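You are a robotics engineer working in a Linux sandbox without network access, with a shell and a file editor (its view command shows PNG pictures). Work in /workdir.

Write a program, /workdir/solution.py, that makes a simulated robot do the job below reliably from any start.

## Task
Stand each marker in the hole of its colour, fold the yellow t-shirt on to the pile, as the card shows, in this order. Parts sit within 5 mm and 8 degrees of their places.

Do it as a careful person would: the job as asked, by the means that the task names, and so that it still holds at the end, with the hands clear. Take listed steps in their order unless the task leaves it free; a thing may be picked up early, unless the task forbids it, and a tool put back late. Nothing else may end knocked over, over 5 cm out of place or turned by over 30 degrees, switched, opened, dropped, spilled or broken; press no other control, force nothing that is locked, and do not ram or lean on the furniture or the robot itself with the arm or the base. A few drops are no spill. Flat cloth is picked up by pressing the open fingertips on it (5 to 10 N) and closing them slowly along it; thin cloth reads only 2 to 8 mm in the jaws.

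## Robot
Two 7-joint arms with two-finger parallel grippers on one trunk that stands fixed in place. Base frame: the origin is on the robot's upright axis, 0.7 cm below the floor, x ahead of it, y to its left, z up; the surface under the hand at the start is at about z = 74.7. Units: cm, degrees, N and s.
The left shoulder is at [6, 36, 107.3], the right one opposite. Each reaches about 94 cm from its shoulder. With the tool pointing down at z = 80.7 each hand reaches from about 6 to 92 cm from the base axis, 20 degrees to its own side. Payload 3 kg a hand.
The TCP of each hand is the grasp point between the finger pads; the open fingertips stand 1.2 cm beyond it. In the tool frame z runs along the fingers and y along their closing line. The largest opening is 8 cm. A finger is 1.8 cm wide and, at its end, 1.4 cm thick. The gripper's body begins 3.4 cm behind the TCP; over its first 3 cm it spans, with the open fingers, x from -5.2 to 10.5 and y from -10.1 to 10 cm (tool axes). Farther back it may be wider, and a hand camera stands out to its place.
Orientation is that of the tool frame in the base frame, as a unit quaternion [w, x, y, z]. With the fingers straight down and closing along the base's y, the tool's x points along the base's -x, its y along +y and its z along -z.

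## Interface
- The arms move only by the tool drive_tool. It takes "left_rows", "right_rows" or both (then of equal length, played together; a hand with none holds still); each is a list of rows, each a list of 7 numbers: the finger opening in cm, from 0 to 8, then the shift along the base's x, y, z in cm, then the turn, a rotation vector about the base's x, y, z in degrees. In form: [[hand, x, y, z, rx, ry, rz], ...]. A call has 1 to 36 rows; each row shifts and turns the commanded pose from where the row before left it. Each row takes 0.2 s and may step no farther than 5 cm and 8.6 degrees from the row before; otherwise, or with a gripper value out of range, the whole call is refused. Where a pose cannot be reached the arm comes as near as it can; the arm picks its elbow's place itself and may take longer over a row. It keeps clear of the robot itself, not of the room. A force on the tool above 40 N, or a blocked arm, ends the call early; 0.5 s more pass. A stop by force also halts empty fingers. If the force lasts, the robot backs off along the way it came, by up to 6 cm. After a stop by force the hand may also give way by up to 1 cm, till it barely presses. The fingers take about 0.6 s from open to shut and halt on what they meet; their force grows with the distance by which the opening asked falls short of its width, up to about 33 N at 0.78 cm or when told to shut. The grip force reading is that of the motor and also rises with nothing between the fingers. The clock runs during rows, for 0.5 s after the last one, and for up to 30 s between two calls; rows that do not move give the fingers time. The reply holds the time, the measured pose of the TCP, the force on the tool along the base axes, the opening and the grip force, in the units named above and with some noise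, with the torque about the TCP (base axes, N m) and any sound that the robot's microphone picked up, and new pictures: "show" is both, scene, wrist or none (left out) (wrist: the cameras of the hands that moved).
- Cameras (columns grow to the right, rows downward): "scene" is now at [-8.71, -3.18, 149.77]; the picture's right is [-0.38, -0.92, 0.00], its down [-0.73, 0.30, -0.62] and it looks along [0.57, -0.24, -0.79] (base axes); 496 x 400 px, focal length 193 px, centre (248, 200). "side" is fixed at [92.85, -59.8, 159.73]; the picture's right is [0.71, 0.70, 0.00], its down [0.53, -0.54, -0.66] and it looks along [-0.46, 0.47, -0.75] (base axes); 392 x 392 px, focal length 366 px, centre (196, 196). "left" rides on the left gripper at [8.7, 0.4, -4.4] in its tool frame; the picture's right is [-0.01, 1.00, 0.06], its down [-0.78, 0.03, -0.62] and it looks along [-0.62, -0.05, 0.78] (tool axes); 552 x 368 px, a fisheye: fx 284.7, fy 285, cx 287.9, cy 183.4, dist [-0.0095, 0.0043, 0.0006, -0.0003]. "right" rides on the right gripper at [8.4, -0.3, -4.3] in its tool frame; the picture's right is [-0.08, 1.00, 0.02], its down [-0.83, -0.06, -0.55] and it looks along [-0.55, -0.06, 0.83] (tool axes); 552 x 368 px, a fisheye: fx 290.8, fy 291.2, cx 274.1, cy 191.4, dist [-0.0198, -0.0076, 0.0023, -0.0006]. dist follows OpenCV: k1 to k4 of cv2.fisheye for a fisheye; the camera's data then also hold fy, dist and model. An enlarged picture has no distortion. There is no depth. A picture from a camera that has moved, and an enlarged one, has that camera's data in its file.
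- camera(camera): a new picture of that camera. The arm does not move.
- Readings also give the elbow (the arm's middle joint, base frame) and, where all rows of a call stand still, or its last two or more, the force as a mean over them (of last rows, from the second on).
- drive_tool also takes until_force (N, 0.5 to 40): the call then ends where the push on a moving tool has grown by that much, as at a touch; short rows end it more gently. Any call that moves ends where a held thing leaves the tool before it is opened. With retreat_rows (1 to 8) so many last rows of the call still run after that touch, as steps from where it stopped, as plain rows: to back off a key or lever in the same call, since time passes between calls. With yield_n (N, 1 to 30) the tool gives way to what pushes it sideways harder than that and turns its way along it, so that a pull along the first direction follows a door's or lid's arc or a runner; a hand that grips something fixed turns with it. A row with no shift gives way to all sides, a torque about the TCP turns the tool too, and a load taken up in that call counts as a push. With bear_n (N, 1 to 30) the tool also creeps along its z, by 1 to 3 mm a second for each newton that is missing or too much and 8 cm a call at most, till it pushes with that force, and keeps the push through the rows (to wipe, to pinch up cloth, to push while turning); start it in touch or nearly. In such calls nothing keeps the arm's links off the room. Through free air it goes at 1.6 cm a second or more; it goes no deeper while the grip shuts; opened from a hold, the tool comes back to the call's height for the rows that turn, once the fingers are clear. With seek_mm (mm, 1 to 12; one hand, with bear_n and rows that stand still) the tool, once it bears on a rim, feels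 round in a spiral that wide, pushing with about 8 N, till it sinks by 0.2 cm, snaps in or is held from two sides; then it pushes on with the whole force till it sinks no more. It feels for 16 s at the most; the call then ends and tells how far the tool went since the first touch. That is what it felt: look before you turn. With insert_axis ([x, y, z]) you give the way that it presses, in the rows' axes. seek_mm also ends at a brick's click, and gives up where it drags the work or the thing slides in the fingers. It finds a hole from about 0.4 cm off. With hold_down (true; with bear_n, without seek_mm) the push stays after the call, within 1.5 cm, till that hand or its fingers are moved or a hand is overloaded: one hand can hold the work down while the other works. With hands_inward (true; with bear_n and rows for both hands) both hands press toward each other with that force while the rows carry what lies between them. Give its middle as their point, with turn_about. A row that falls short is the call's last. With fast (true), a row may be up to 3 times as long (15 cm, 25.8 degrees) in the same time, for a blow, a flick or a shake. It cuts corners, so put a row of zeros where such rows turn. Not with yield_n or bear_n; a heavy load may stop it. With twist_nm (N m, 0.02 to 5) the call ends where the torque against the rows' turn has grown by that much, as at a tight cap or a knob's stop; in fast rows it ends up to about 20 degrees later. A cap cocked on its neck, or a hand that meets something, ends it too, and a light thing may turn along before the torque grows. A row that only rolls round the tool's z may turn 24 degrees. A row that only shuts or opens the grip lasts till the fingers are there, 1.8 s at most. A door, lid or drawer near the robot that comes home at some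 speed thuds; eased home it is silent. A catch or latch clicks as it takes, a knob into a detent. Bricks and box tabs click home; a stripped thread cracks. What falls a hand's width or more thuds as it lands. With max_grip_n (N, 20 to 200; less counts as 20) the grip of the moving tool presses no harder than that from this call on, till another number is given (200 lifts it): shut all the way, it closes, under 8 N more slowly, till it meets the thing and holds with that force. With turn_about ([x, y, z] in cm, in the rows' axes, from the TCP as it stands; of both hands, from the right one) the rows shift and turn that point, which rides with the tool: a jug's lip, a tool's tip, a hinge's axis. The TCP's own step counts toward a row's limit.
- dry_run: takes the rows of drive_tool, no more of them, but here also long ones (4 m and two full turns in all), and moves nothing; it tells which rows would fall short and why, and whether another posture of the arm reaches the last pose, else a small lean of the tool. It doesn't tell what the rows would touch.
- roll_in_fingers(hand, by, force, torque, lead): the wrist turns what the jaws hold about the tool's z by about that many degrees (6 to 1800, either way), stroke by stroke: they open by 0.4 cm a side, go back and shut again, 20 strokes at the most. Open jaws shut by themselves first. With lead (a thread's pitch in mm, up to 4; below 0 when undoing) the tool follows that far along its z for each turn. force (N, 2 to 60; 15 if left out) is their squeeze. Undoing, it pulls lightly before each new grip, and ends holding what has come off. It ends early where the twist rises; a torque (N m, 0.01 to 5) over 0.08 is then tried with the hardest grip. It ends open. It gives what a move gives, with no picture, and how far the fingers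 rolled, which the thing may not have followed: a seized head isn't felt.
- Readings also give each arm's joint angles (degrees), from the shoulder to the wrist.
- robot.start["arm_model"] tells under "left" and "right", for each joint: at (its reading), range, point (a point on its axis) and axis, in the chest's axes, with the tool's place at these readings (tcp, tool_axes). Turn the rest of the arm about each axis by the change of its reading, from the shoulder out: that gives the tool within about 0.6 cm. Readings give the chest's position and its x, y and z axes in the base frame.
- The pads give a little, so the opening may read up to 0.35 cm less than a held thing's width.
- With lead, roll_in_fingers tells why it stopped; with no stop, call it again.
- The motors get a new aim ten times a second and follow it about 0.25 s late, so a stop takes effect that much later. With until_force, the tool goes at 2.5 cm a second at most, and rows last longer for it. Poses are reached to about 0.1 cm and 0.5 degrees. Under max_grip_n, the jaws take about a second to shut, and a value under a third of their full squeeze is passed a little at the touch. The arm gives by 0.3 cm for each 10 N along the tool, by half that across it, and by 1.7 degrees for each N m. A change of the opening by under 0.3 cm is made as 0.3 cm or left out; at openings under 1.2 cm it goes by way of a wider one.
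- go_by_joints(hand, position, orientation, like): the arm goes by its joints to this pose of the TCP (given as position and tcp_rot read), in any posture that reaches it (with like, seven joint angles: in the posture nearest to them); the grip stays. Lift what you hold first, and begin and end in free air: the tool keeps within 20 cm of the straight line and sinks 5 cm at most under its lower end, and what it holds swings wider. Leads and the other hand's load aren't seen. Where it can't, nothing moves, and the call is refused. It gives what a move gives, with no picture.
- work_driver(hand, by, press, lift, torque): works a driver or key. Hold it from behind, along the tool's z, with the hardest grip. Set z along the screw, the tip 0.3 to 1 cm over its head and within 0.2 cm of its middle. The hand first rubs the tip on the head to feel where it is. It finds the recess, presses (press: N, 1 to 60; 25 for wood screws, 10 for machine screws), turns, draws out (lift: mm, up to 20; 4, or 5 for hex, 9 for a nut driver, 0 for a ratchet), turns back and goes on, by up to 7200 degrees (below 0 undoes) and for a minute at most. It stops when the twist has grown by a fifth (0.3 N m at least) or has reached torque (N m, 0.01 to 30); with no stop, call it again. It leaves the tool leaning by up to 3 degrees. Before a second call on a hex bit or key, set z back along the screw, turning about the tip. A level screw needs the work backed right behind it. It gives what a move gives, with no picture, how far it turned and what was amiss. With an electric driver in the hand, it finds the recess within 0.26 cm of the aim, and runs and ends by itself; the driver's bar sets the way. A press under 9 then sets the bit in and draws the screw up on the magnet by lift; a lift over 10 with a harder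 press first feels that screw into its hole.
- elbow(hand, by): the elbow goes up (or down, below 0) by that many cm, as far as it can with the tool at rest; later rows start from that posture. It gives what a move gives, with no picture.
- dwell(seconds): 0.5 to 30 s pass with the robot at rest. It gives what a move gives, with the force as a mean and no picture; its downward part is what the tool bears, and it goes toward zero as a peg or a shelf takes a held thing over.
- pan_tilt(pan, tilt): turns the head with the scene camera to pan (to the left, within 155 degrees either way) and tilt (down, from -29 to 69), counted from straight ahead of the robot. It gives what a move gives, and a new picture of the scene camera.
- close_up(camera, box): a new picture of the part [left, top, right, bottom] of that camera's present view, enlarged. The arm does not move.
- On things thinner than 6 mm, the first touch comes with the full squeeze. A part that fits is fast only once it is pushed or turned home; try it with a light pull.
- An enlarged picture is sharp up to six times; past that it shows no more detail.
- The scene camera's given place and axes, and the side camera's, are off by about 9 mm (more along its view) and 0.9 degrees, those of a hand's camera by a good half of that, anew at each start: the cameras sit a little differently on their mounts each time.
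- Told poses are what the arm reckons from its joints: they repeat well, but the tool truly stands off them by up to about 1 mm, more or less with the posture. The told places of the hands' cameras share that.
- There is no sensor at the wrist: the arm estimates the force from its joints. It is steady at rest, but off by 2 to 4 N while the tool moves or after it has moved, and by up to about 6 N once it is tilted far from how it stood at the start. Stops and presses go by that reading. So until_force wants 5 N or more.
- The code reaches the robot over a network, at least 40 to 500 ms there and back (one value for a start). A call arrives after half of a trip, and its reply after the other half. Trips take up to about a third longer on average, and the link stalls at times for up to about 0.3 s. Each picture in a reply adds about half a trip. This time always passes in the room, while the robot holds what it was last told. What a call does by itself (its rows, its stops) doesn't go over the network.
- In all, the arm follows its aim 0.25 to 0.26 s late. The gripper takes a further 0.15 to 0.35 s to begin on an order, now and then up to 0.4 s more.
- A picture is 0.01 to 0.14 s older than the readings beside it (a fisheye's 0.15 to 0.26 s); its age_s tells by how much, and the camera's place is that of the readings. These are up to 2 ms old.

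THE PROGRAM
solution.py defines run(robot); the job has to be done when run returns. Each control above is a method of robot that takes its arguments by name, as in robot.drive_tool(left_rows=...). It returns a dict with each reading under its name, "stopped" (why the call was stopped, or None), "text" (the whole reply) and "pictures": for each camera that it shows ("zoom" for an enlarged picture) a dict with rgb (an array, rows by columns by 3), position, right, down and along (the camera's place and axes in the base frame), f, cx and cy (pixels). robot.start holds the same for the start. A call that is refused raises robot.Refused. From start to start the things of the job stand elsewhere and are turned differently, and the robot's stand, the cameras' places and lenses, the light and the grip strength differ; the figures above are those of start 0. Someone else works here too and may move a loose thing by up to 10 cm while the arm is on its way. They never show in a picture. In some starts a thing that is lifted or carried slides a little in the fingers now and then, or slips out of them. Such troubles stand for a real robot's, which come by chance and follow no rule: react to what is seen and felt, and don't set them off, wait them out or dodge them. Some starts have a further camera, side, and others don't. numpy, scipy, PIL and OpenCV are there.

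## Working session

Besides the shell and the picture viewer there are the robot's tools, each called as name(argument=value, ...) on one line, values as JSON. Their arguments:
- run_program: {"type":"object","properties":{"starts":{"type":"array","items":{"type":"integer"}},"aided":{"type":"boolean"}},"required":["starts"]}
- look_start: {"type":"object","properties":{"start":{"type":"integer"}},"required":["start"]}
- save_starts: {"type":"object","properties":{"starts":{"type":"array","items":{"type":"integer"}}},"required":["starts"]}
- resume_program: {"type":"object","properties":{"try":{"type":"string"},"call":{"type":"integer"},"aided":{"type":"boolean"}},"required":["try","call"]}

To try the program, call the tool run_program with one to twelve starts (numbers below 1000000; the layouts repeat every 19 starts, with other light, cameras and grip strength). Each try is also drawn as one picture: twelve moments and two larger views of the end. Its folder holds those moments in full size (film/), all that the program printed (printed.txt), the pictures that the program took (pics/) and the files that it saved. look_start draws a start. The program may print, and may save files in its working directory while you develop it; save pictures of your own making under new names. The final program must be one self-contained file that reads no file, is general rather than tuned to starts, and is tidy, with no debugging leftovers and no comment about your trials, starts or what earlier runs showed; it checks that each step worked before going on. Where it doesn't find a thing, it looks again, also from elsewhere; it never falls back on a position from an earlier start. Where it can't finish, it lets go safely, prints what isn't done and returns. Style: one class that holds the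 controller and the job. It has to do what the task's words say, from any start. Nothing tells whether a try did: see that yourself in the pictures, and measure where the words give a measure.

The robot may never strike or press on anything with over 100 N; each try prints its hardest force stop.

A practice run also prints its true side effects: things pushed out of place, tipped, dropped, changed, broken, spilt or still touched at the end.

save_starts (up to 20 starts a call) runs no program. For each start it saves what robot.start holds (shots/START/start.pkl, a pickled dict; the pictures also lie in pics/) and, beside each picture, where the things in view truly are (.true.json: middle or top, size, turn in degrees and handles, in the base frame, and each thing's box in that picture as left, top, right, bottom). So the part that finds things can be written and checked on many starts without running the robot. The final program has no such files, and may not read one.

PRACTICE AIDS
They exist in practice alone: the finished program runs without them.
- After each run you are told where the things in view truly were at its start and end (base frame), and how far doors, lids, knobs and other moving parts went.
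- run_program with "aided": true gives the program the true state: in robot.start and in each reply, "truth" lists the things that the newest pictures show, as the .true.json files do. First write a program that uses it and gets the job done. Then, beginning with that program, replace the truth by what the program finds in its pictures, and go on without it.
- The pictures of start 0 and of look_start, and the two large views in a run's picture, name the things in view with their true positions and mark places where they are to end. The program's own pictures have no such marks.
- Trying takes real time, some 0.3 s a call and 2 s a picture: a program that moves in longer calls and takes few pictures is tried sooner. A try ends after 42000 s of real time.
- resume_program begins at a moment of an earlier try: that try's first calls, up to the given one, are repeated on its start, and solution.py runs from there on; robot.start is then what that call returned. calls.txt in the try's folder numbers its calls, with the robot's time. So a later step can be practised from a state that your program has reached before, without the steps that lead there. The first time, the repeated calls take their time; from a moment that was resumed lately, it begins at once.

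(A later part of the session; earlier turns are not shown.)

```bash
cd /workdir; cat src/p5.py
```

```text
    # -------------------------------------------------------------- folding

    def fold_over(self, grasps, outward, travel, rise, low, lean):
        """Lifts a pinched edge high, sets it down farther in, leaning with it, and lets go."""
        def held(inward, heights, lean, tilt=None):
            goals = {}
            for (hand, grasp), back, height in zip(grasps.items(), np.broadcast_to(inward, 2), np.broadcast_to(heights, 2)):
                point = at(grasp[:2] - back * heading(outward), self.table + TIP + height)
                goals[hand] = turned(pose(point, grasp[3], grasp[4] if tilt is None else tilt), lean * at(heading(outward - 90), 0))
            return self.feasible(goals)

        apart = lean_apart(self.span())
        self.carry([held(0.3, 1.5, 0), held(np.minimum(np.subtract(rise, 0.5), travel), rise, 0, apart),
                    held(travel, low, lean, apart)], step=2.8)
        self.let_go(grasps, -3 * heading(outward))

    def side_grasps(self, seen, body, side, more):
        """Pinches that scoop up a side of the shirt: the left hand's by the hem, the right hand's at the sleeve."""
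        frame, outward = axes(body.angle) * [[1], [side]], body.angle + 90 * side
        along, across = ((seen.outline - body.middle) @ frame.T).T
        hem = np.median(along[(along > 10) & (across > 6) & (across < 13)])
        backs = np.array([2.6, 4, 5.5, 7.5, 10])
        points = [edge_point(seen.outline, body.middle + [hem - back, 15] @ frame, outward, 0.7 + more) for back in backs]
        turns = side * np.array([0, -20, 20, -40, 40, -65, 65, -90, 90])
        grasps = {"left": self.grasp_pose("left", points, body.angle - 180 + turns[:5], 3 + more, costs=backs)[1]}
        options = []
        for inset in (0.9 + more, 2.8, 4.2, 5.6):
            points = np.array([edge_point(seen.outline, body.middle + [a, 18] @ frame, outward, inset) for a in range(-13, -3)])
            along, across = ((points - body.middle) @ frame.T).T
            costs = (0.5 * np.abs(along + 6) - across + inset
                     + 10 * excess(2, grid_values(self.map_grid, self.room, points)))
            options.append(self.grasp_pose("right", points, body.angle + turns[:4 if inset < 2.5 else 9], 3 + more, costs=costs))
        return dict(grasps, right=min(options, key=lambda option: option[0])[1])

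    def fold_side(self, seen, body, side, line):
        """Folds a side over the back, that far from the middle line; the hem end is made a little narrower."""
        for misses in range(3):
            grasps = self.side_grasps(seen, body, side, 0.4 * misses)
            if self.pinch(grasps):
                out = np.array([side * (grasps[h][:2] - body.middle) @ heading(body.angle + 90) for h in HANDS])
                flap = out - [self.pile.width / 2 - 1.1, line]
                self.fold_over(grasps, body.angle + 90 * side, 2 * flap - 0.4, flap + [3.5, 0.7 + 0.3 * side],
                               [2.6, 3.3 - 0.3 * side], 30)
                return self.look_at_shirt(0.8)
            seen = self.look_at_shirt()
            body = followed(body, seen.outline, side)
        raise RuntimeError("a side of the t-shirt could not be pinched")

    def fold_sides(self, seen, body):
        """Folds both sides in, evenly about the collar; the second sleeve has to go over the first."""
        half, collar = self.pile.width / 2 - 0.2, 0.7 * collar_offset(seen.outline, body)
        seen = self.fold_side(seen, body, 1, half + collar)
        body = followed(body, seen.outline, -1)
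        return self.fold_side(seen, body, -1, half - collar - 0.8)

    def tuck_in(self, seen, facing):
        """Folds in what sticks out of the strip's sides."""
        for _ in range(3):
            strip = box_around(seen.outline, facing, (0.45, 0.88))
            across = (seen.outline - strip.middle) @ heading(strip.angle + 90)
            tip = np.abs(across).argmax()
            if abs(across[tip]) < self.pile.width / 2 + 2:
                break
            outward = strip.angle + 90 * np.sign(across[tip])
            options = [(*self.grasp_pose(hand, seen.outline[tip] - 1.2 * heading(outward),
                                         outward + np.array([90, -90, 60, -60, 120, -120]), 3.4), hand) for hand in HANDS]
            _, grasp, hand = min(options, key=lambda option: option[0])
            if self.pinch({hand: grasp}):
                travel = abs(across[tip]) - 4.5
                self.fold_over({hand: grasp}, outward, travel, travel / 2 + 2, 3.2, 25)
            seen = self.look_at_shirt(0.8)
        return seen

    def fold_hem_up(self, seen, facing):
        """Lays the strip's hem on its shoulders with both hands; returns the box of the packet."""
        for misses in range(3):
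            strip = box_around(seen.outline, facing)
            if strip.width > self.pile.width + 4 or strip.length < 38:
                raise RuntimeError("the sides of the t-shirt are not folded in")
            frame = axes(strip.angle)
            corners = {h: strip.middle + [strip.length / 2, (corner - strip.middle) @ frame[1]] @ frame
                       for h, corner in end_corners(seen.outline, strip.angle).items()}
            grasps = self.corner_grasps(seen, corners, 3.8 + 0.6 * misses, 1.2 + 0.6 * misses)
            if self.pinch(grasps):
                fold = self.pile.length + 0.5 - strip.length / 2
                flap = np.array([(grasps[h][:2] - strip.middle) @ frame[0] for h in HANDS]) - fold
                self.fold_over(grasps, strip.angle, 2 * flap, flap - 2, 3.2, 15)
                return box_around(self.look_at_shirt(1.5).outline, strip.angle)
            seen = self.look_at_shirt(0.8)
        raise RuntimeError("the hem could not be pinched")

    def make_packet(self):
        self.park()
        seen, body = self.spread_shirt()
        packet = self.fold_hem_up(self.tuck_in(self.fold_sides(seen, body), body.angle), body.angle)
        if abs(packet.length - self.pile.length) > 3.5 or abs(packet.width - self.pile.width) > 3.5:
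            raise RuntimeError("the folded t-shirt is not of the pile's size")
        return packet

    # ---------------------------------------------------------- on the pile

    def laying(self, back, width):
        """The hands' way, as (points, height, lead), that turns the hanging packet over and ends that far back on the pile."""
        return [(abreast(self.pile.middle + (along - back) * heading(self.pile.angle), self.pile.angle, width), PILE_HEIGHT + height, lead)
                for along, height, lead in ((21, 26, 10), (21, 22.5, 10), (16.5, 18.5, 12), (5, 8, 18), (0, 3.0, 18))]

    def handy_pile_place(self, packet):
        """The nearest place for the pile at which both hands reach over it."""
        shifts = box_points((-20, 8), (-30, 0), 1.0)
        shifts = np.vstack([[0, 0], shifts[norm(shifts) > 3]])
        cost = 3.0 * (norm(shifts) > 0) + norm(shifts) / 8
        for points, height, _ in self.laying(8, 16):
            point = at(points["right"], self.table + height)
            fingers = at(np.sin(np.radians(36)) * unit((point - shoulder("right"))[:2]), -np.cos(np.radians(36)))
            cost += 2 * excess(stretch_of("right", point + at(shifts, 0), fingers), 69)
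        board = self.pile.middle + shifts[:, None] + box_points((-15.5, 13.5), (-11, 11), 4) @ axes(self.pile.angle)
        along, across = np.moveaxis(np.abs((board - packet.middle) @ axes(packet.angle).T), -1, 0)
        apart = np.maximum(along - packet.length / 2, across - packet.width / 2).min(1)
        free = grid_values(self.map_grid, signed_distance(self.on_top & ~self.tall, 0.4), board).min(1)
        cost += (norm(shifts) > 0) * (3 * excess(3, apart) + 3 * excess(1, free))
        return self.pile.middle + shifts[cost.argmin()]

    def draw_board(self, shift):
        """Draws the pile along with two fingertips on the rim of its board, at the handier end."""
        options = []
        for end, rim in self.pile.rims.items():
            for turn, tilt in ((0, -18), (0, -30), (180, 34)):
                point = self.pile.middle + end * (rim - 0.3) * heading(self.pile.angle)
                yaw = near(self.pile.angle + 90 + 90 * end + turn, easy_yaw("left", point + shift / 2))
                poses = [pose(at(p, self.table + TIP + 0.7), yaw, tilt, grip=8) for p in (point, point + shift)]
                cost, tool = abs(tilt) / 10, tool_axes([yaw, tilt, 0])
                for goal in poses:
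                    stretch = stretch_of("left", goal[:3], tool[:, 2])
                    cost += (excess(31, stretch) + excess(stretch, 66) + excess(abs(yaw - easy_yaw("left", goal)), 120) / 4
                             + 20 * grid_values(self.map_grid, self.tall, goal[:3] + HAND_SHAPE @ tool.T).max())
                options.append((cost, poses))
        start, goal = min(options, key=lambda option: option[0])[1]
        if self.come_to({"left": start + pose(UP)}):
            self.move({"left": start - pose(0.8 * UP)}, step=0.3, until_force=8)
            self.move({"left": self.aim["left"]}, rest=4, bear_n=12)
            goal[2] = self.aim["left"][2]
            self.move({"left": goal}, step=1.0, rest=1, bear_n=12)
            away = unit(start[:2] - self.pile.middle)
            self.move({"left": [self.changed("left", 0.8 * UP), self.changed("left", at(2 * away, 7))]}, step=1.5)

    def slide_pile(self, middle):
        """Slides the pile to a place, following the picture on its top to see how far it came."""
        def view(centre, half):
            grid = level_plane(centre, self.table + PILE_HEIGHT + 1, (half, half), 0.2)
            return grid, yellowness(sample(self.from_above(centre), grid))[1]

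        for _ in range(3):
            shift = middle - self.pile.middle
            if norm(shift) < 1.5:
                return self.map_room()
            top = view(self.pile.middle, 12)[1]
            self.draw_board(shift)
            grid, after = view(middle, 16 + norm(shift))
            corner = cv2.minMaxLoc(cv2.matchTemplate(after, top, cv2.TM_CCOEFF_NORMED))[3]
            self.pile.middle = self.pile_spot = grid_points(grid, np.add(corner, len(top) / 2))[:2]
        raise RuntimeError("the pile could not be slid to its place")

    def take_packet(self, packet):
        """Pinches the packet's fold and lifts it till it hangs; returns how far from its middle and how wide it is held."""
        for misses in range(3):
            packet = box_around(self.shirt_from_above(packet.middle, 1.5).outline, packet.angle)
            out, width = packet.length / 2 - 1.7 - 0.5 * misses, max(packet.width - 4.4, 12.4)
            fold = packet.middle + out * heading(packet.angle)
            grasps = self.paired_grasps(abreast(fold, packet.angle, width), packet.angle, 4.4)
            if self.pinch({h: g + pose(0.3 * UP, roll=-10 * SIDE[h]) for h, g in grasps.items()}):
                self.carry([self.both_hands(abreast(fold - back * heading(packet.angle), part * packet.angle, width),
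                                            part * packet.angle, height, lead)
                            for back, part, height, lead in ((0.5, 1, 4, -10), (6, 1, 16, 0), (7, 0.85, 22, 0), (7, 0.5, 31, 0))], step=3)
                return out - 0.9, width + 0.5
        raise RuntimeError("the folded t-shirt could not be pinched")

    def lay_on_pile(self, packet):
        """Turns the packet over on to the pile, which is first slid within reach if need be."""
        self.look_at_pile()
        place = self.handy_pile_place(packet)
        if norm(place - self.pile.middle) > 1:
            self.pile_home = self.pile.middle
            self.slide_pile(place)
            self.look_at_pile()
        way = [self.both_hands(points, self.pile.angle, height, lead)
               for points, height, lead in self.laying(*self.take_packet(packet))]
        self.carry(way[:1] * 3, step=3)
        self.carry(way[1:], step=2.5)
        self.let_go(HANDS, -2.5 * heading(self.pile.angle))

    def pat(self, edge):
        """Pushes a side of the shirt in, up to the pile's edge, with the sides of the open fingertips."""
        beside = np.clip(edge.where - 4.5 * np.sign(edge.where), 6 - edge.span / 2, edge.span / 2 - 6)
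        start, end = (self.pile.middle + [edge.half + out, beside] @ axes(edge.outward) for out in (edge.most + 2.6, 0.9))
        _, hand, yaw, tilt = min((self.pinch_cost(hand, start, yaw, tilt, hindered=0), hand, yaw, tilt)
                                 for hand in HANDS for yaw, tilt in ((edge.outward, 11), (edge.outward + 180, -11)))
        start, end = (pose(at(p, self.table + PILE_HEIGHT + TIP - 0.4), near(yaw, easy_yaw(hand, start)), tilt, grip=8)
                      for p in (start, end))
        self.park(HANDS[hand == "left"])
        if self.come_to({hand: start}):
            self.move({hand: [end, end, start]}, step=0.6)
        if hand == "right":
            self.park(hand)

    def square_up(self):
        """Pats the shirt on to the pile's edges; returns what is not neat about it."""
        for pats_left in range(5, -1, -1):
            seen = self.shirt_from_above(self.pile.middle, PILE_HEIGHT + 1.4)
            collar, left, fold, right = edges = edges_beyond(seen.outline, self.pile)
            edge = max(edges if collar.most > 1.6 else edges[1:], key=lambda e: e.most)
            if not (pats_left and 1.0 < edge.most < 6):
                break
            self.pat(edge)
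        box = box_around(seen.outline, self.pile.angle)
        picture = (seen.grid[seen.picture][:, :2] - box.middle) @ heading(box.angle + 90)
        flaws = {
            "does not show its picture in the middle": not seen.face_up or abs(picture.mean()) > 1.8,
            "is not of the pile's size": max(abs(collar.most + fold.most), abs(left.most + right.most)) > 2.1,
            "is not on the pile's edges": max(abs(e.most) for e in edges) > 1.9,
            "is not square": abs(box.angle - self.pile.angle) > 7 or seen.area < 0.86 * box.length * box.width,
            "has a part that sticks out": max(e.most - e.main for e in edges_beyond(seen.outline, box)[1:]) > 1.5}
        return [f"the t-shirt {flaw}" for flaw, found in flaws.items() if found]

    def clear_pile(self):
        """Takes the shirt off the pile, pinching it where it lies thickest, and lays it on the table."""
        for _ in range(3):
            with suppress(RuntimeError):
                cam = self.from_above(self.pile.middle)
                grid = level_plane(self.pile.middle, self.table + PILE_HEIGHT + 1, (28, 36), 0.2)
                seen = self.shirt_in(cam, grid, self.tones_in(cam, grid))
                top = self.pile.middle + box_points((-10, 10), (-8, 8)) @ axes(self.pile.angle)
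                if seen is None or grid_values(grid, seen.mask, top).mean() < 0.02:
                    return
                spot = grid.reshape(-1, 3)[signed_distance(seen.mask, 0.2).argmax()]
                grasp = self.cleared(pose(at(spot, self.table), -90, grip=4)) + pose(2 * UP)
                if self.come_to({"left": grasp}) and self.gather(["left"]):
                    self.carry([{"left": reaching("left", self.changed("left", z=self.table + 45))}], step=2.5)
                    self.trail_down("left", self.hang_from("left", self.middle))
            self.put_down()

    def fold_shirt(self):
        """Folds the shirt on to the pile, anew if it does not lie neatly; returns what is not done."""
        for tries_left in range(4, -1, -1):
            try:
                self.look_at_pile()
                self.lay_on_pile(self.make_packet())
                undone = self.square_up()
            except Exception as trouble:
                undone = [f"the t-shirt is not folded on to the pile: {trouble}"]
                self.put_down()
            if undone and tries_left:
                self.clear_pile()
            if self.pile_home is not None:
                self.slide_pile(self.pile_home)
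                self.pile_home = None
                undone = undone or self.square_up()
            if not undone:
                break
        return undone

    # -------------------------------------------------------------- the job

    def attempt(self, step, let_go, failure):
        """Runs a step, anew after letting go if it breaks off; returns what is not done."""
        for _ in range(3):
            try:
                return step() or []
            except Exception as trouble:
                undone = [f"{failure}: {trouble}"]
                with suppress(Exception):
                    let_go()
        return undone

    def run(self):
        markers = partial(self.attempt, self.stand_markers, self.lay_marker_down, "the markers do not all stand")
        undone = self.attempt(self.survey, self.park, "the markers do not stand") or markers()
        if undone:
            undone.append("the t-shirt is not folded")
        else:
            undone = self.attempt(self.fold_shirt, self.put_down, "the t-shirt is not on the pile in its place") + markers()
        self.park()
        print("Not done: " + "; ".join(undone) if undone else "Done.")


def run(robot):
    Job(robot).run()
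```

```bash
cd /workdir; sed -n 1,250p src/p4.py
```

```text
    # ------------------------------------------- seeing the pile and the room

    def from_above(self, centre):
        """A picture that the left hand takes straight down on a spot."""
        self.travel({"left": reaching("left", self.viewpoint(at(centre, self.table + 4), 36, 0, 27))}, rest=3)
        return self.hand_picture("left")

    def pile_in(self, cam, centre):
        """The pile's middle, the way its collar points and its size, or None."""
        grid = level_plane(centre, self.table + PILE_HEIGHT - 1, (26, 26), 0.12)
        r, g, b = log_colours(sample(cam, grid))
        parts = blobs(morph(pile_mask(r, g, b, 97), cv2.MORPH_OPEN, 3), 10000)
        if not parts:
            return None
        top = hull_of(parts[0])
        middle, size, angle = cv2.minAreaRect(outline_of(grid, top).astype(np.float32))
        face = hull_of(blobs(top & (r > np.median(r[top]) + 0.4))[0])
        eyes = morph(face, cv2.MORPH_ERODE, 5) & (r < np.median(r[face]) - 0.7)
        if not eyes.any() or not 15 < min(size) < max(size) < 27:
            return None
        collar = bearing(grid[eyes].mean(0) - grid[face].mean(0))
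        angle = near(near(angle + 90 * (size[1] > size[0]), collar, 180), 0)
        rims = {}
        for end in (-1, 1):
            strip = level_plane(middle + 14 * end * heading(angle), self.table + 0.6, (3.2, 6), 0.1, angle + 90 - 90 * end)
            yellow = np.median(yellowness(sample(cam, strip))[0], axis=1)
            rims[end] = np.clip(17.2 - 0.1 * (yellow < np.median(yellow[:12]) - 0.17).argmax(), 12.2, 15)
        return SimpleNamespace(middle=np.array(middle), angle=angle, length=max(size), width=min(size), rims=rims)

    def look_at_pile(self):
        for _ in range(3):
            self.pile = self.pile_in(self.from_above(self.pile_spot), self.pile_spot)
            if self.pile is None:
                self.park()
                self.pile_spot = self.find_boards()[0]
                continue
            centred = norm(self.pile.middle - self.pile_spot) < 5
            self.pile_spot = self.pile.middle
            if centred:
                return self.map_room()
        raise RuntimeError("the pile is not to be seen")

    def map_room(self):
        """Maps how high things stand on the table, and the room between them."""
        grid = self.map_grid[..., :2]
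        along, across = np.moveaxis(np.abs((grid - self.pile.middle) @ axes(self.pile.angle).T), -1, 0)
        pile = (along < self.pile.length / 2) & (across < self.pile.width / 2)
        under_pile = (along < self.pile.length / 2 + 4.5) & (across < self.pile.width / 2 + 1.5)
        row = np.min([norm(grid - point[:2]) for point in np.linspace(*self.row(), 9)], 0)
        card = np.clip(3 * (signed_distance(self.tall, 0.4) + 1), 0, 27)
        self.heights = np.max([0.6 * (self.board | under_pile), (PILE_HEIGHT - 0.3) * pile,
                               5.2 * (row < 4.2), 14.5 * (row < 2.4), card], 0)
        self.room = signed_distance(self.on_top & (self.heights < 1), 0.4)
        self.flat = signed_distance(self.on_top & (self.heights == 0), 0.4)
        between = (grid[..., 1] < self.pile_spot[1]) & (grid[..., 1] > self.board_spot[1])
        self.middle = grid.reshape(-1, 2)[np.where(between, self.flat - 0.6 * np.abs(grid[..., 0] - 52), 0).argmax()]

    def best_place(self, cloth, pairs, ways):
        """The origin and the way of the frame in which a piece of cloth lies best.

        The points of the cloth have to lie clear of everything, and the pairs of
        points (left, right) have to be easy to pinch for the two hands.
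        """
        best = (np.inf, None, None)
        for way in ways:
            origins = level_plane(self.middle - cloth.mean(0) @ axes(way), 0, (15, 15), 1.0)[..., :2]
            points = origins[..., None, :] + cloth @ axes(way)
            cost = (excess(1.5, grid_values(self.map_grid, self.room, points)) ** 2).sum(-1) / 3
            cost += excess(1, grid_values(self.map_grid, self.flat, points)).sum(-1) / 4
            cost += abs(way - np.mean(ways)) / 12 + norm(points.mean(-2) - self.middle) / 10
            for pair in np.array(pairs) @ axes(way):
                facing, lean = bearing(pair[0] - pair[1]) - 90, lean_apart(norm(pair[0] - pair[1]))
                leeway = ([(0, lean + sway) for sway in (0, -8, 8)] if lean
                          else [(turn, tilt) for turn in (0, -30, 30) for tilt in (0, -15, 24)])
                for hand, own, other in zip(HANDS, pair, pair[::-1]):
                    yaw, hindered = facing - 90 * SIDE[hand], 40 if lean or hand == "left" else 16
                    cost += np.min([self.pinch_cost(hand, origins + own, yaw + turn, tilt, hindered)
                                    + abs(turn) / 8 for turn, tilt in leeway], 0)
                    cost += crowding(hand, origins + own, origins + other, 1 if lean else 0) ** 2 / 4
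            cost = ndimage.gaussian_filter(cost, 1.8)
            if cost.min() < best[0]:
                best = (cost.min(), origins.reshape(-1, 2)[cost.argmin()], way)
        return best[1:]

    # ---------------------------------------------------- seeing the shirt

    def shirt_in(self, cam, grid, tones):
        """What a picture shows of the shirt on a grid, given how yellow table and cloth are."""
        res = norm(grid[0, 1] - grid[0, 0])
        image = sample(cam, grid)
        (yellow, red), bright = yellowness(image), log_colours(image)[0]
        stand = np.min([norm(to_height(cam, grid, h[2] - 2) - h + 2 * UP) for h in self.holes.values()], 0)
        mask = (yellow > np.mean(tones)) & (red < 0.6 * yellow) & (stand > 5)
        parts = blobs(morph(morph(mask, cv2.MORPH_OPEN, 2), cv2.MORPH_CLOSE, 2), 60 / res ** 2)
        if not parts:
            return None
        cloth = max(parts, key=lambda part: (yellow[part] - np.mean(tones)).sum())
        white = (yellow < min(tones[0] - 0.08, 0.45 * tones[1])) & (bright > np.median(bright[cloth]) - 0.3)
        mask = ndimage.binary_fill_holes(cloth)
        for patch in blobs(morph(white, cv2.MORPH_OPEN, 1) & ~mask, 4 / res ** 2):
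            if (patch & hull_of(mask)).sum() > 0.8 * patch.sum():
                mask = ndimage.binary_fill_holes(mask | morph(patch, cv2.MORPH_DILATE, 2))
        picture = morph(mask & (yellow < 0.5 * tones[1]), cv2.MORPH_OPEN, 2)
        return SimpleNamespace(grid=grid, mask=mask, outline=outline_of(grid, mask), middle=grid[mask].mean(0)[:2],
                               area=mask.sum() * res ** 2, yellow=cloth, picture=picture, face_up=picture.sum() * res ** 2 > 15)

    def tones_in(self, cam, grid):
        """How yellow the table and the shirt look in a picture."""
        image = sample(cam, grid)
        yellow, shown = yellowness(image)[0], morph(image.max(-1) > 25, cv2.MORPH_ERODE, 3)
        bare = grid_values(self.map_grid, self.bare & (self.flat > 2), grid) > 0.5
        wood = np.percentile(yellow[shown & bare & (norm(grid[..., :2] - self.middle) < 38)], 35)
        cloth = np.sort(yellow[shown])[-int(80 / norm(grid[0, 1] - grid[0, 0]) ** 2)]
        return wood, max(np.median(yellow[shown & (yellow >= (wood + cloth) / 2)]), wood + 0.2)

    def look_at_shirt(self, height=0.5):
        """The shirt on the table, with its edges taken to lie at that height."""
        for half in (34, 60):
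            grid = level_plane(self.middle, self.table + height, (38, half + 4), 0.2)
            frame = self.middle + np.array([[-32, 0], [-20, half], [-20, -half], [30, half], [30, -half]])
            cam = self.head_picture(at(frame, self.table))
            self.tones = self.tones or self.tones_in(cam, grid)
            seen = self.shirt_in(cam, grid, self.tones)
            if seen and (half == 60 or np.abs(seen.outline - self.middle)[:, 1].max() < half):
                return seen
        raise RuntimeError("the yellow t-shirt is not to be seen")

    def shirt_from_above(self, centre, height):
        cam, grid = self.from_above(centre), level_plane(centre, self.table + height, (28, 36), 0.2)
        seen = self.shirt_in(cam, grid, self.tones_in(cam, grid))
        if seen is None:
            raise RuntimeError("the t-shirt is not where it was laid")
        return seen

    def look_at_hanging(self, hands):
        """The cloth that hangs from the hands, seen in the upright plane through them."""
        top = np.mean([self.aim[h][:3] for h in hands], 0)
        grid = plane(top - (28 + TIP) * UP, UP, (0, 1, 0), (28, 20), 0.2)
        seen = self.shirt_in(self.head_picture(grid[::18, ::18]), grid, self.tones)
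        if seen is None or not self.holds(hands):
            raise RuntimeError("the t-shirt slipped out of the fingers")
        seen.length = top[2] - grid[seen.mask][:, 2].min() - 3
        seen.by_hem = seen.yellow[20:35, 60:140].mean() > 0.9 and seen.mask[40:170, 40:160].mean() > 0.96
        seen.face_up = seen.picture[110:210, 60:140].sum() * 0.2 ** 2 > 15
        return seen

    # --------------------------------------------------- handling the cloth

    def cleared(self, goal):
        """The goal, raised till the hand touches nothing."""
        points = goal[:3] + HAND_SHAPE @ tool_axes(goal[3:6]).T
        sunk = self.table + 0.3 + grid_values(self.map_grid, self.heights, points) - points[:, 2]
        return goal + pose(max(sunk.max(), 0) * UP)

    def feasible(self, goals):
        """The goals, leaning and raised as far as the arms need to reach them and to keep clear."""
        for hand, other in zip(goals, reversed(goals)):
            own = goals[hand][:2]
            lean = min(3 * crowding(hand, own, goals[other][:2], 4), 20) * at(unit(own - shoulder(hand)[:2]), 0)
            goals = {h: turned(g, -SIDE[h] * lean) for h, g in goals.items()}
        return {h: self.cleared(reaching(h, g)) for h, g in goals.items()}

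    def pinch_cost(self, hand, points, yaw, tilt, hindered=np.inf):
        """How hard it is for a hand to pinch at these points of the table; things in its way cost hindered at most."""
        points, tool = at(points, self.table + TIP), tool_axes([yaw, tilt, 0])
        shape = points[..., None, :] + HAND_SHAPE @ tool.T
        sunk = (self.table + grid_values(self.map_grid, self.heights, shape) - shape[..., 2]).max(-1)
        stretch, twist = stretch_of(hand, points, tool[:, 2]), np.abs(near(yaw - easy_yaw(hand, points), 0))
        return (abs(tilt) / 8 + excess(twist, 100) / 15 + excess(30, stretch)
                + excess(stretch, 68) ** 2 / 2 + np.minimum(20 * excess(sunk, 1.0), hindered))

    def grasp_pose(self, hand, points, yaws, opening, tilts=(0, -10, 12, -20, 24), costs=0.0):
        """The easiest pinch at one of the points, and its cost; the first yaws are preferred."""
        points = np.atleast_2d(points)
        cost = np.array([[self.pinch_cost(hand, points, yaw, tilt) + costs + rank for tilt in tilts]
                         for rank, yaw in enumerate(yaws)])
        i, k, n = np.unravel_index(cost.argmin(), cost.shape)
        yaw = near(yaws[i], easy_yaw(hand, points[n]))
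        return cost.min(), self.cleared(pose(at(points[n], self.table + TIP), yaw, tilts[k], 0, opening))

    def both_hands(self, points, facing, height, lead=0.0):
        """Poses of both hands side by side, cameras outward, leaning apart if they are close.

        The fingers close along the facing direction and point that way by lead.
        """
        tilt = lean_apart(norm(points["left"] - points["right"]))
        return self.feasible({h: pose(at(points[h], self.table + height), facing - 90 * SIDE[h], tilt, lead * SIDE[h])
                              for h in HANDS})

    def holds(self, hands):
        return all(0.08 < self.gap(h) < 2.5 for h in hands)

    def can_pinch(self, hand, grasp):
        return self.pinch_cost(hand, grasp, *grasp[3:5]) < 20

    def come_to(self, grasps):
        """Sets the fingers down, with no arm's shoulder joint turned round."""
        self.travel(grasps)
        for hand, grasp in grasps.items():
            if abs(self.now[hand + "_joint angles"][0]) > 100:
                above = reaching(hand, self.changed(hand, z=self.table + 30))
                self.move({hand: above}, skips=0)
                self.unwind(hand, above)
                self.travel({hand: grasp})
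        return all(norm((g - self.aim[h])[:2]) < 1 and self.aim[h][2] - g[2] < 2.5 for h, g in grasps.items())

    def pinch(self, grasps):
        """Presses the open fingers on the cloth and shuts them; lets go unless all hold."""
        if not all(self.can_pinch(h, g) for h, g in grasps.items()):
            return False
        if self.come_to(grasps) and self.gather(grasps):
            return True
        self.let_go(grasps)
        return False

    def gather(self, hands):
        """Closes the pressed fingers slowly along the cloth; a hand that stays empty tries once more, wider."""
        openings = {h: self.aim[h][6] for h in hands}
        for again in (False, True):
            if again:
                self.move({h: [self.changed(h, UP), self.changed(h, UP, grip=o), self.changed(h, 0.3 * UP, grip=o)]
                           for h, o in openings.items()}, step=1)
            ways = {h: [self.aim[h]] * 4 + [self.changed(h, grip=grip) for grip in (*np.linspace(o, 1.3, 5)[1:], 0)]
                    for h, o in openings.items()}
            if not self.move(ways, bear_n=7) or max(self.gap(h) for h in ways) > 1.2:
                self.move({h: self.changed(h, grip=0) for h in ways})
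            openings = {h: min(o + 1.6, 8) for h, o in openings.items() if not self.holds([h])}
            if not openings:
                return True
        return False

    def carry(self, way, step=3.5):
        """Takes the cloth through a list of poses of one hand or both."""
        arrived = self.move({h: [goals[h] for goals in way] for h in way[0]}, step=step)
        if not self.holds(way[0]):
            raise RuntimeError("the t-shirt slipped out of the fingers")
        if not arrived and max(norm((g - self.aim[h])[:3]) for h, g in way[-1].items()) > 3:
            raise RuntimeError("the hands could not carry the t-shirt all the way")

    def let_go(self, hands, sweep=(0, 0)):
        """Opens the fingers, strokes the pinched cloth flat by a sweep and leaves."""
        self.move({h: [self.changed(h, grip=3.5), self.cleared(reaching(h, self.changed(h, at(sweep, 0.1), grip=3.5))),
                       reaching(h, self.changed(h, at(sweep, 9), grip=3.5)),
                       reaching(h, self.changed(h, at(sweep, 0), z=max(self.aim[h][2] + 9, self.table + 20), grip=3.5))]
                   for h in hands}, step=(4, 1.5, 3, 4.8))
        self.park(*hands)

    def on_line(self, hand, along, height):
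        """A pose over the line across the free table that leads to that hand's side."""
```

```bash
cd /workdir; sed -n 250,470p src/p4.py
```

```text
        """A pose over the line across the free table that leads to that hand's side."""
        point = self.middle - [3, 0] + along * heading(105 * SIDE[hand])
        return self.feasible({hand: pose(at(point, self.table + height), -90 * SIDE[hand])})

    def hang_from(self, hand, over):
        """Lifts the cloth over a spot till it hangs freely from one hand; returns its length."""
        height = max(self.table + 25, self.aim[hand][2])
        self.carry([{hand: reaching(hand, pose(at(over, height), self.aim[hand][3]))},
                    self.on_line(hand, -6, 55), self.on_line(hand, -10, 55), self.on_line(hand, -11, 55)], step=4.5)
        return float(np.clip(self.look_at_hanging([hand]).length, 22, 48))

    def trail_down(self, hand, length):
        """Lays the hanging cloth out in a line and lets go."""
        end = min(length / 2 + 3, 20)
        self.carry([self.on_line(hand, end - back, height) for back, height in (
            (length + 9, length + 5), (0.45 * length + 6, 0.8 * length), (4, 0.4 * length), (0, 4))], step=4.5)
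        self.dropped_at = self.aim[hand][:2].copy()
        self.let_go([hand])

    def put_down(self):
        """Sets down whatever the hands still hold, on the free part of the table."""
        hands = [h for h in HANDS if self.aim[h][6] == 0 and self.holds([h])]
        if len(hands) == 1:
            self.park(HANDS[hands[0] == "left"])
        if hands and max(self.aim[h][2] for h in hands) > self.table + 15:
            shift = at(self.middle - np.mean([self.aim[h][:2] for h in hands], 0), 0)
            self.move({h: [reaching(h, self.changed(h, part * shift, z=self.table + height))
                           for part, height in ((0, 52), (1, 52), (1, 10))] for h in hands})
        if hands:
            self.let_go(hands)
        self.park()

    # ------------------------------------------------------------ spreading

    def tip_grasp(self, hand, seen, tip, opening):
        """A pinch across an end of the cloth that sticks out."""
        cloth = seen.grid[seen.mask][:, :2]
        outward = bearing(tip - cloth[norm(cloth - tip) < 9].mean(0))
        point = seated(seen.grid, seen.mask, tip - 1.5 * heading(outward), outward + 90, opening)
        return self.grasp_pose(hand, point, outward + np.array([180, 0, 145, 215, 35, -35, 90, -90]), opening)

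    def hang_up(self, height):
        """Lifts what both hands hold and turns it across the robot's view."""
        left, right = (self.aim[h][:2] for h in HANDS)
        middle, width, facing = (left + right) / 2, norm(left - right), near(bearing(left - right) - 90, 0)
        start = self.both_hands(abreast(middle, facing, width), facing, 2)
        way = []
        for part in np.linspace(0.1, 1, 10):
            risen, turned = min(1.0, 1.5 * part), excess(part, 0.2) / 0.8
            turn = facing * (1 - turned)
            goals = self.both_hands(abreast(middle + turned * (self.middle - middle), turn, width), turn, height * risen)
            way.append({h: g + (1 - risen) * (self.aim[h] - start[h]) for h, g in goals.items()})
        self.carry(way, step=4.8)

    def span(self):
        return norm(self.aim["left"][:2] - self.aim["right"][:2])

    def draw_apart(self, width):
        """Widens the hands to that span, or till the cloth is taut."""
        height = self.aim["left"][2] - self.table
        if self.span() < width:
            self.move(self.both_hands(abreast(self.middle, 0, width), 0, height), step=0.35, until_force=5)
            if self.now["stopped"]:
                self.move(self.both_hands(abreast(self.middle, 0, self.span() - 1.2), 0, height))

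    def lay_out(self, end, trail, length, facing):
        """Lowers the hanging cloth so that this length of it trails from the hands in the direction trail."""
        left, right = (self.aim[h][:3] for h in HANDS)
        middle, width, high = (left + right)[:2] / 2, norm(left - right) - 0.6, left[2] - self.table
        first = end + (length + 3) * heading(trail)
        way = [self.both_hands(abreast(middle + part * (first - middle), part * facing, width), part * facing, high)
               for part in np.linspace(0.2, 1, 5)]
        for along, height in ((length + 2, length + 2.5), *np.linspace((length - 5, length - 3), (4, 7), 7), (0, 3)):
            way.append(self.both_hands(abreast(end + along * heading(trail), facing, width), facing, height))
        self.carry(way, step=3.7)
        self.let_go(HANDS)

    def spread_ends(self):
        """Draws the two held ends apart and lays the cloth between them on the table."""
        cloth = np.vstack([np.linspace((along, -half), (along, half), 6) for along, half in ((0, 25), (15, 21), (30, 16))])
        pairs = [(along, half) * TWINS for along, half in ((0, 21), (27, 14), (33, 14))]
        end, trail = self.best_place(cloth, pairs, range(-25, 26, 5))
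        self.dropped_at = None
        self.draw_apart(45)
        self.lay_out(end, trail, 31, trail)

    def spread_by_far_ends(self, seen):
        """Hangs the shirt from an end; its lowest point is then a sleeve or a corner of the hem."""
        tips = seen.outline[cv2.convexHull(seen.outline.astype(np.float32), returnPoints=False)[:, 0]]
        behind = excess(unit(tips - seen.middle) @ unit(seen.middle - self.head["position"][:2]), 0.2)
        if self.dropped_at is None:
            score = norm(tips - seen.middle) - 12 * behind * (seen.area < 650)
        else:
            score = norm(tips - self.dropped_at)
        score += self.chance.normal(0, 0.3 + self.misses, len(tips))
        options = [(*self.tip_grasp(hand, seen, tips[i], 3.6 + min(self.misses, 3)), score[i], hand)
                   for i in np.argsort(-score)[:8] for hand in HANDS]
        _, grasp, _, hand = min(options, key=lambda option: option[0] - option[2])
        least, self.dropped_at = 39 if self.dropped_at is None else 33, None
        if not self.pinch({hand: grasp}):
            return False
        other, across = HANDS[hand == "left"], heading(105 * SIDE[hand])
        length = self.hang_from(hand, seen.middle)
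        if length > least:
            self.carry([self.on_line(hand, along, height)
                        for along, height in ((-16, length + 4), (5, 0.8 * length), (23, 0.48 * length))], step=4.5)
            for opening in (3.6, 5):
                seen = self.look_at_shirt()
                tip = seen.outline[(seen.outline @ across).argmin()]
                if (self.aim[hand][:2] - tip) @ across < 22:
                    break
                if self.pinch({other: self.tip_grasp(other, seen, tip, opening)[1]}):
                    self.hang_up(40)
                    self.spread_ends()
                    return True
            self.carry([self.on_line(hand, 0, length + 4)], step=4.5)
        self.trail_down(hand, length)
        return True

    def spread_by_sleeves(self, seen, cuffs):
        cuffs = sorted(cuffs, key=lambda cuff: -cuff[1])
        grasps = {h: self.tip_grasp(h, seen, cuff, 3.4 + min(self.misses, 2))[1] for h, cuff in zip(HANDS, cuffs)}
        if not self.pinch(grasps):
            return False
        self.hang_up(40)
        self.spread_ends()
        return True

    def paired_grasps(self, points, facing, opening):
        """Pinches of both hands side by side; where they are close they lean apart, and both a little to the freer side."""
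        lean, yaws = lean_apart(norm(points["left"] - points["right"])), {h: facing - 90 * SIDE[h] for h in HANDS}
        if lean:
            choices = [{h: [lean + SIDE[h] * sway] for h in HANDS} for sway in (0, 5, -5, 10, -10)]
        else:
            choices = [{h: [-18] if SIDE[h] * facing > 60 else [0, -10, 12, -20, 24] for h in HANDS}]
        best = min(({h: self.grasp_pose(h, points[h], [yaws[h]], opening, tilts[h]) for h in HANDS} for tilts in choices),
                   key=lambda pair: round(pair["left"][0] + pair["right"][0], 3))
        return {h: pose(g[:3], yaws[h], *g[4:]) for h, (_, g) in best.items()}

    def corner_grasps(self, seen, corners, opening, inset):
        """Pinches of both hands that scoop up an edge near its corners, that far inside it."""
        facing = near(bearing(corners["left"] - corners["right"]) - 90, 0)
        middle, width = (corners["left"] + corners["right"]) / 2, norm(corners["left"] - corners["right"])
        outward = near(facing, bearing(middle - seen.middle), 180)
        points = abreast(middle, facing, max(width - 2 * inset - 0.8, 12.4))
        return self.paired_grasps({h: edge_point(seen.outline, p, outward, inset) for h, p in points.items()}, facing, opening)

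    def folding_place(self):
        """Where to lay the hem, and which way it points: aslant, so that both hands reach a side or an end."""
        cloth = np.vstack([SHIRT, (SHIRT + np.roll(SHIRT, 1, 0)) / 2, box_points((-14, 14), (-8, 8), 9)])
        cloth = cloth * [-1, 0.96] - [20, 0]
        ends = [(along, 6.7) * TWINS for along in (0.5, -20, -37)]
        sides = [[(-1.3, 14.8 * side), (-28, 21.5 * side)] for side in (1, -1)]
        return self.best_place(cloth, ends + sides, range(20, 66, 5))

    def spread_by_hem(self, seen, corners):
        """Lays the shirt face down with its collar toward the robot.

        If it hangs the wrong way round for that, it is laid sideways, so that the hands can change corners.
        Its shoulders touch the table with their back first, so that the sleeves do not curl under.
        """
        more = 0.6 * min(self.misses, 3)
        for _ in range(2):
            grasps = self.corner_grasps(seen, corners, 3.0 + more, 1.1 + more)
            if not self.pinch({h: g if self.can_pinch(h, g) else self.tip_grasp(h, seen, corners[h], 3.4)[1]
                               for h, g in grasps.items()}):
                return False
            self.hang_up(46)
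            self.draw_apart(28.3)
            hanging = self.look_at_hanging(HANDS)
            if not hanging.by_hem:
                self.spread_ends()
                return True
            if not hanging.face_up:
                break
            side = 1 if self.middle[1] > 0 else -1
            hem = np.array([(0, 13.5), (0, -13.5)])
            end, trail = self.best_place(box_points((-2, 34), (-15, 15), 8), [hem, -hem], side * np.arange(80, 101, 5))
            self.lay_out(end, trail, 24, trail)
            seen = self.look_at_shirt()
            corners = end_corners(seen.outline, trail + 180)
        else:
            return True
        self.carry([self.both_hands(abreast(self.middle + [ahead, 0], 0, self.span()), 0, height)
                    for ahead, height in ((9, 44), (4, 39), (-14, 20), (-14, 20), (4, 39), (4, 46))], step=4)
        end, facing = self.folding_place()
        self.lay_out(end, facing + 180, 40, facing)
        return True

    def spread_shirt(self):
        """Unfolds the shirt step by step till it lies ready for folding; returns it and the box of its body."""
        done, self.misses = [], 0
        for _ in range(24):
            seen = self.look_at_shirt()
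            lay, share = fit_lay(seen.outline, folded=False)
            if share > 0.86:
                body = box_around(seen.outline, near(lay[2] + 180, 0), (0.52, 0.92))
                if done[-1:] == ["hem"] and turned_in(seen, body) < 1.1 and not seen.face_up and 10 < body.angle < 78:
                    return seen, body
                hem, cuffs = ([corner_of(seen.outline, lay, c, side) for side in (-1, 1)] for c in (HEM, CUFF_TOP))
            elif seen.area > 560:
                lay, share = fit_lay(seen.outline, folded=True)
                aslant = 14 < abs(near(lay[4], 0, 180)) < 60
                hem = share > 0.87 and not aslant and corners_in_sight(seen.outline, lay, HEM)
                cuffs = share > 0.86 and corners_in_sight(seen.outline, lay, CUFF_TOP) or likely_cuffs(seen.outline, lay)
            else:
                hem = cuffs = None
            if hem and self.misses < 2 and done[-3:] != ["hem"] * 3:
                step, spread = "hem", partial(self.spread_by_hem, seen, dict(zip(HANDS, sorted(hem, key=lambda c: -c[1]))))
            elif cuffs and abs(cuffs[0] - cuffs[1])[1] > 14 and done[-3:] != ["sleeves"] * 3:
                step, spread = "sleeves", partial(self.spread_by_sleeves, seen, cuffs)
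            else:
                step, spread = "ends", partial(self.spread_by_far_ends, seen)
            done.append(step)
            try:
                self.misses = 0 if spread() else self.misses + 1
            except RuntimeError:
                self.put_down()
        raise RuntimeError("the t-shirt could not be spread out")
```

```bash
cd /workdir; cat src/dbg.py; cat dev/full.py; cat mk.sh; cat dev/ed.py; cat dev/rehearse.py
```

```text
import time, pickle, json, sys
np.set_printoptions(precision=2, suppress=True, linewidth=200)
import os
START = int(os.getcwd().split("start")[-1]) if "start" in os.getcwd() else 0
V = SimpleNamespace(cap=1e9, off=None)
class Cap(BaseException): pass
LOG = open("log.txt", "w")
def log(*a):
    print(*a, file=LOG, flush=True)


class Spy:
    def __init__(self, robot):
        self._r = robot; self.start = robot.start; self.Refused = robot.Refused
        self.n = 0; self.t0 = time.time(); self.truth = robot.start.get("truth", []); self.t = 0

    def __getattr__(self, name):
        f = getattr(self._r, name)
        def call(**kw):
            r = f(**kw); self.n += 1
            if r.get("pictures") and "truth" in r:
                self.truth = r["truth"]
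            who = []; fr = sys._getframe(1)
            while fr and len(who) < 3:
                if fr.f_code.co_name not in ("move", "<listcomp>", "<dictcomp>"): who.append(fr.f_code.co_name)
                fr = fr.f_back
            self.t = r.get("t", self.t)
            hs = [h for h in HANDS if h + "_rows" in kw or kw.get("hand") == h]
            log(f"#{self.n} t={self.t} real={time.time()-self.t0:.0f} {name} {'<'.join(who)}",
                *[f"{h[0]}{r[h+'_position']} F{r[h+'_force']} gap{r[h+'_finger_gap']} q{np.round(r[h+'_joint angles']).astype(int).tolist()}" for h in hs],
                ("STOP " + r["stopped"][:150]) if r.get("stopped") else "")
            tx = r.get("text", "")
            if "short" in tx or "near" in tx or "limit" in tx: log("   TEXT", " | ".join(l for l in tx.split("\n") if not l.startswith(("left_", "right_", "chest", "head", "t:")))[:500])
            return r
        return call

    def thing(self, name="yellow t-shirt"):
        return next((t for t in self.truth if t["name"] == name), None)


def save(name, im):
    cv2.imwrite(name + ".png", im[..., ::-1] if im.ndim == 3 else im.astype(np.uint8) * (255 if im.dtype == bool else 1))


def dump(job, tag=""):
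    d = {k: v for k, v in job.__dict__.items() if k not in ("robot", "now", "views", "im", "imgrid", "last") and not callable(v)}
    pickle.dump(d, open(f"state_{job.robot.n}{tag}.pkl", "wb"))


def restore(robot, blob):
    import zlib, base64
    spy = Spy(robot)
    if "left_position" not in spy.start:
        spy.start = {**spy.start, **spy.dwell(seconds=0.5)}
    j = Dbg(spy)
    j.__dict__.update(pickle.loads(zlib.decompress(base64.b85decode(blob))))
    for h in HANDS: j.aim[h] = j.measured(h)
    return j


_fit = fit_lay
def fit_lay(outline, folded):
    r = _fit(outline, folded); log("fit", folded, r[0], round(r[1], 3)); return r


_box = box_around
def box_around(*a):
    r = _box(*a); log("box", r.middle, np.array([r.angle, r.length, r.width])); return r


class Dbg(Job):
    def look_at_shirt(self, height=0.5):
        s = Job.look_at_shirt(self, height); t = self.robot.thing(); tag = sys._getframe(1).f_code.co_name
        if tag == "spread_shirt" and time.time() - self.robot.t0 > V.cap + 500 * (s.area > 1150): raise Cap()
        log("seen", tag, round(s.area), s.face_up, t)
        im = sample(self.last, s.grid)
        for i, c in enumerate(t.get('own_corners', []) + [t['neck']] if t and 'neck' in t else []):
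            cv2.circle(im, tuple(grid_pixels(s.grid, np.array(c)).round().astype(int).tolist()), 2, [(255,0,0),(255,0,0),(0,0,255),(0,0,255),(0,255,0)][i], -1)
        for p in grid_pixels(s.grid, s.outline[::5]).round().astype(int): im[p[1], p[0]] = 255
        self.im, self.imgrid, self.imname = im, s.grid, f'v{self.robot.n:03d}_{tag}'
        save(self.imname, im); dump(self)
        return s

    def shirt_from_above(self, centre, height):
        s = Job.shirt_from_above(self, centre, height); tag = sys._getframe(1).f_code.co_name; log("above", tag, round(s.area), s.face_up, self.robot.thing())
        im = sample(self.last, s.grid)
        for p in grid_pixels(s.grid, s.outline[::5]).round().astype(int): im[p[1], p[0]] = 255
        c = self.pile.middle + np.array([[1, 1], [1, -1], [-1, -1], [-1, 1]]) * [self.pile.length / 2, self.pile.width / 2] @ axes(self.pile.angle)
        cv2.polylines(im, [grid_pixels(s.grid, c).round().astype(np.int32)], True, (255, 0, 0), 1)
        if tag == "square_up": log("edges", np.array([[e.most, e.main, e.where] for e in edges_beyond(s.outline, self.pile)]).round(1).tolist())
        self.im, self.imgrid, self.imname = im, s.grid, f'v{self.robot.n:03d}_{tag}'
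        save(self.imname, im); dump(self)
        return s

    def square_up(self):
        r = Job.square_up(self); log("FLAWS", r); return r

    def laying(self, back, width):
        if V.off is None or sys._getframe(1).f_code.co_name != "lay_on_pile": return Job.laying(self, back, width)
        p = self.pile; self.pile = SimpleNamespace(middle=p.middle + V.off[:2] @ axes(p.angle), angle=p.angle + V.off[2]); V.off = None
        r = Job.laying(self, back, width); self.pile = p; return r

    def head_picture(self, points):
        self.last = Job.head_picture(self, points); return self.last

    def look_at_hanging(self, hands):
        r = Job.look_at_hanging(self, hands); t = self.robot.thing(); log("hanging", r.face_up, r.by_hem, round(r.length, 1), round(self.span(), 1), t and np.array([self.aim[hands[0]][2] - c[2] for c in t["own_corners"]]))
        save(f'v{self.robot.n:03d}_hang', sample(self.last, plane(r.grid[140, 100], UP, (0, 1, 0), (28, 28), 0.2))); return r

    def put_down(self):
        log("PUT_DOWN", sys.exc_info()[1]); Job.put_down(self)

    def pinch(self, grasps):
        r = Job.pinch(self, grasps); log("pinch", r, grasps, [self.gap(h) for h in grasps])
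        for g in grasps.values():
            a, b = grid_pixels(self.imgrid, g[:2] + np.outer([-.5, .5], g[6] * heading(g[3] + 90))).round().astype(int).tolist()
            cv2.line(self.im, a, b, (0, 255, 255) if r else (255, 0, 255), 2)
        save(self.imname, self.im)
        return r

    def snap(self, hands=HANDS):
        save(f"s{self.robot.n:03d}", np.vstack([cv2.resize(self.hand_picture(h)["rgb"], (380, 253), interpolation=cv2.INTER_AREA) for h in hands]))

    def hand_picture(self, hand):
        self.last = Job.hand_picture(self, hand); return self.last

    def look_at_pile(self):
        Job.look_at_pile(self); log("pile", self.pile, "middle", self.middle)

    def top(self, tag="top"):
        cam = self.from_above(self.pile_spot); g = level_plane(self.pile_spot, self.table + 6, (19, 19), .1, self.pile.angle)
        im = sample(cam, g); log(tag, self.robot.thing())
        c = self.pile_spot + np.array([[1, 1], [1, -1], [-1, -1], [-1, 1]]) * [self.pile.length / 2, self.pile.width / 2] @ axes(self.pile.angle)
        cv2.polylines(im, [grid_pixels(g, c).round().astype(np.int32)], True, (255, 0, 0), 1)
        save(f'v{self.robot.n:03d}_{tag}', im); self.park()


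def guarded(j, f):
    import traceback
    try: f()
    except (Exception, Cap) as e:
        log(traceback.format_exc()); print("EXC", repr(e))
def run(robot):
    V.cap = 3000
    V.off = {84: np.array([1.0, 1.5, 6]), 90: np.array([-1.5, -1, -6]), 99: np.array([0, 0, 10])}.get(START)
    j = Dbg(Spy(robot)); guarded(j, j.run)
#!/bin/bash
cd /workdir; cat src/p0.py src/p1.py src/p2.py src/p3.py src/p4.py src/p5.py > dev/lib.py; cat dev/lib.py src/dbg.py > solution.py; cat >> solution.py; python3 -m py_compile solution.py
import re
def sub(f,a,b):
    f='/workdir/src/'+f+'.py'; p=open(f).read(); assert p.count(a)==1,(f,a,p.count(a)); open(f,'w').write(p.replace(a,b))
def subdef(f,name,new):
    f='/workdir/src/'+f+'.py'; p=open(f).read(); m=re.search(r'^( *)def '+name+r'\(.*?(?=\n\n+\1(def |# -|[A-Z#])|\Z)',p,re.S|re.M); assert m,name
    rest=p[m.end():]
    if not new: open(f,'w').write((p[:m.start()]+rest.lstrip('\n')).rstrip('\n')+'\n'); return
    open(f,'w').write(p[:m.start()]+new.strip('\n')+('\n' if not rest else '')+rest)
class Air(Dbg):
    def seen_of(j,polys):
        g=level_plane(polys[0].mean(0),j.table,(38,38),.2); m=np.zeros(g.shape[:2],np.uint8)
        for p in polys: cv2.fillPoly(m,[grid_pixels(g,p).round().astype(np.int32)],1)
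        m=m>0; j.s=SimpleNamespace(grid=g,mask=m,outline=outline_of(g,m),middle=g[m].mean(0)[:2],area=m.sum()*.04,face_up=False,picture=m); return j.s
    def look_at_shirt(j,*a): return j.s
    shirt_from_above=look_at_shirt
    def shirt_in(j,cam,g,t):
        m=norm(g[...,:2]-j.pile.middle)<9; return SimpleNamespace(mask=m)
    def tones_in(j,*a): return 0
    def from_above(j,c): return dict(position=at(c,120),right=np.array([0,-1.,0]),down=np.array([-1.,0,0]),along=-UP,f=200,cx=200,cy=200,rgb=np.random.default_rng(0).integers(0,255,(400,400,3)))
    def holds(j,h): return True
    def look_at_hanging(j,h):
        j.k=getattr(j,'k',0)+1; return SimpleNamespace(face_up=j.k==1,by_hem=j.k<3,length=44)
    def pinch(j,g):
        r=Job.pinch(j,g)
        if not r: print('  no pinch',sys._getframe(1).f_code.co_name,{h:round(float(j.pinch_cost(h,p,*p[3:5])),1) for h,p in g.items()})
        return r
    def lay_out(j,end,trail,length,facing):
        log('lay',end,trail); j.seen_of(flaps(np.array([*(end+19.2*heading(trail)),trail,1,0,99.]))); j.facing=facing
        guarded(j,lambda:Job.lay_out(j,end,trail,length,facing)); j.park()
def run(robot):
    j=Air(Spy(robot)); j.survey(); j.map_room(); j.park()
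    R=np.array([[1,1],[1,-1],[-1,-1],[-1,1.]])
    s=j.seen_of([j.middle+R*15]); guarded(j,lambda:j.spread_by_hem(s,end_corners(s.outline,0))); j.park()
    b=box_around(j.s.outline,j.facing,(.52,.92)); print(j.facing)
    guarded(j,lambda:j.fold_sides(j.s,b)); j.park()
    guarded(j,lambda:j.tuck_in(j.s,b.angle)); j.park()
    guarded(j,lambda:j.fold_hem_up(j.seen_of([b.middle+R*[21,8.5]@axes(b.angle)]),b.angle)); j.park()
    s=j.seen_of([b.middle+(R*[11,9]-[12,0])@axes(b.angle)])
    guarded(j,lambda:j.lay_on_pile(box_around(s.outline,b.angle))); j.park()
    j.seen_of([j.pile.middle+(R*[11,9]+2)@axes(j.pile.angle+5)]); guarded(j,j.square_up); guarded(j,j.clear_pile)
    guarded(j,lambda:j.spread_by_far_ends(s)); guarded(j,lambda:j.trail_down('left',35))
    s=j.seen_of(flaps(np.array([*j.middle,30,1,40,5.]))[:1]); guarded(j,lambda:j.spread_by_sleeves(s,likely_cuffs(s.outline,np.array([*j.middle,30,1,40,5.]))))
```

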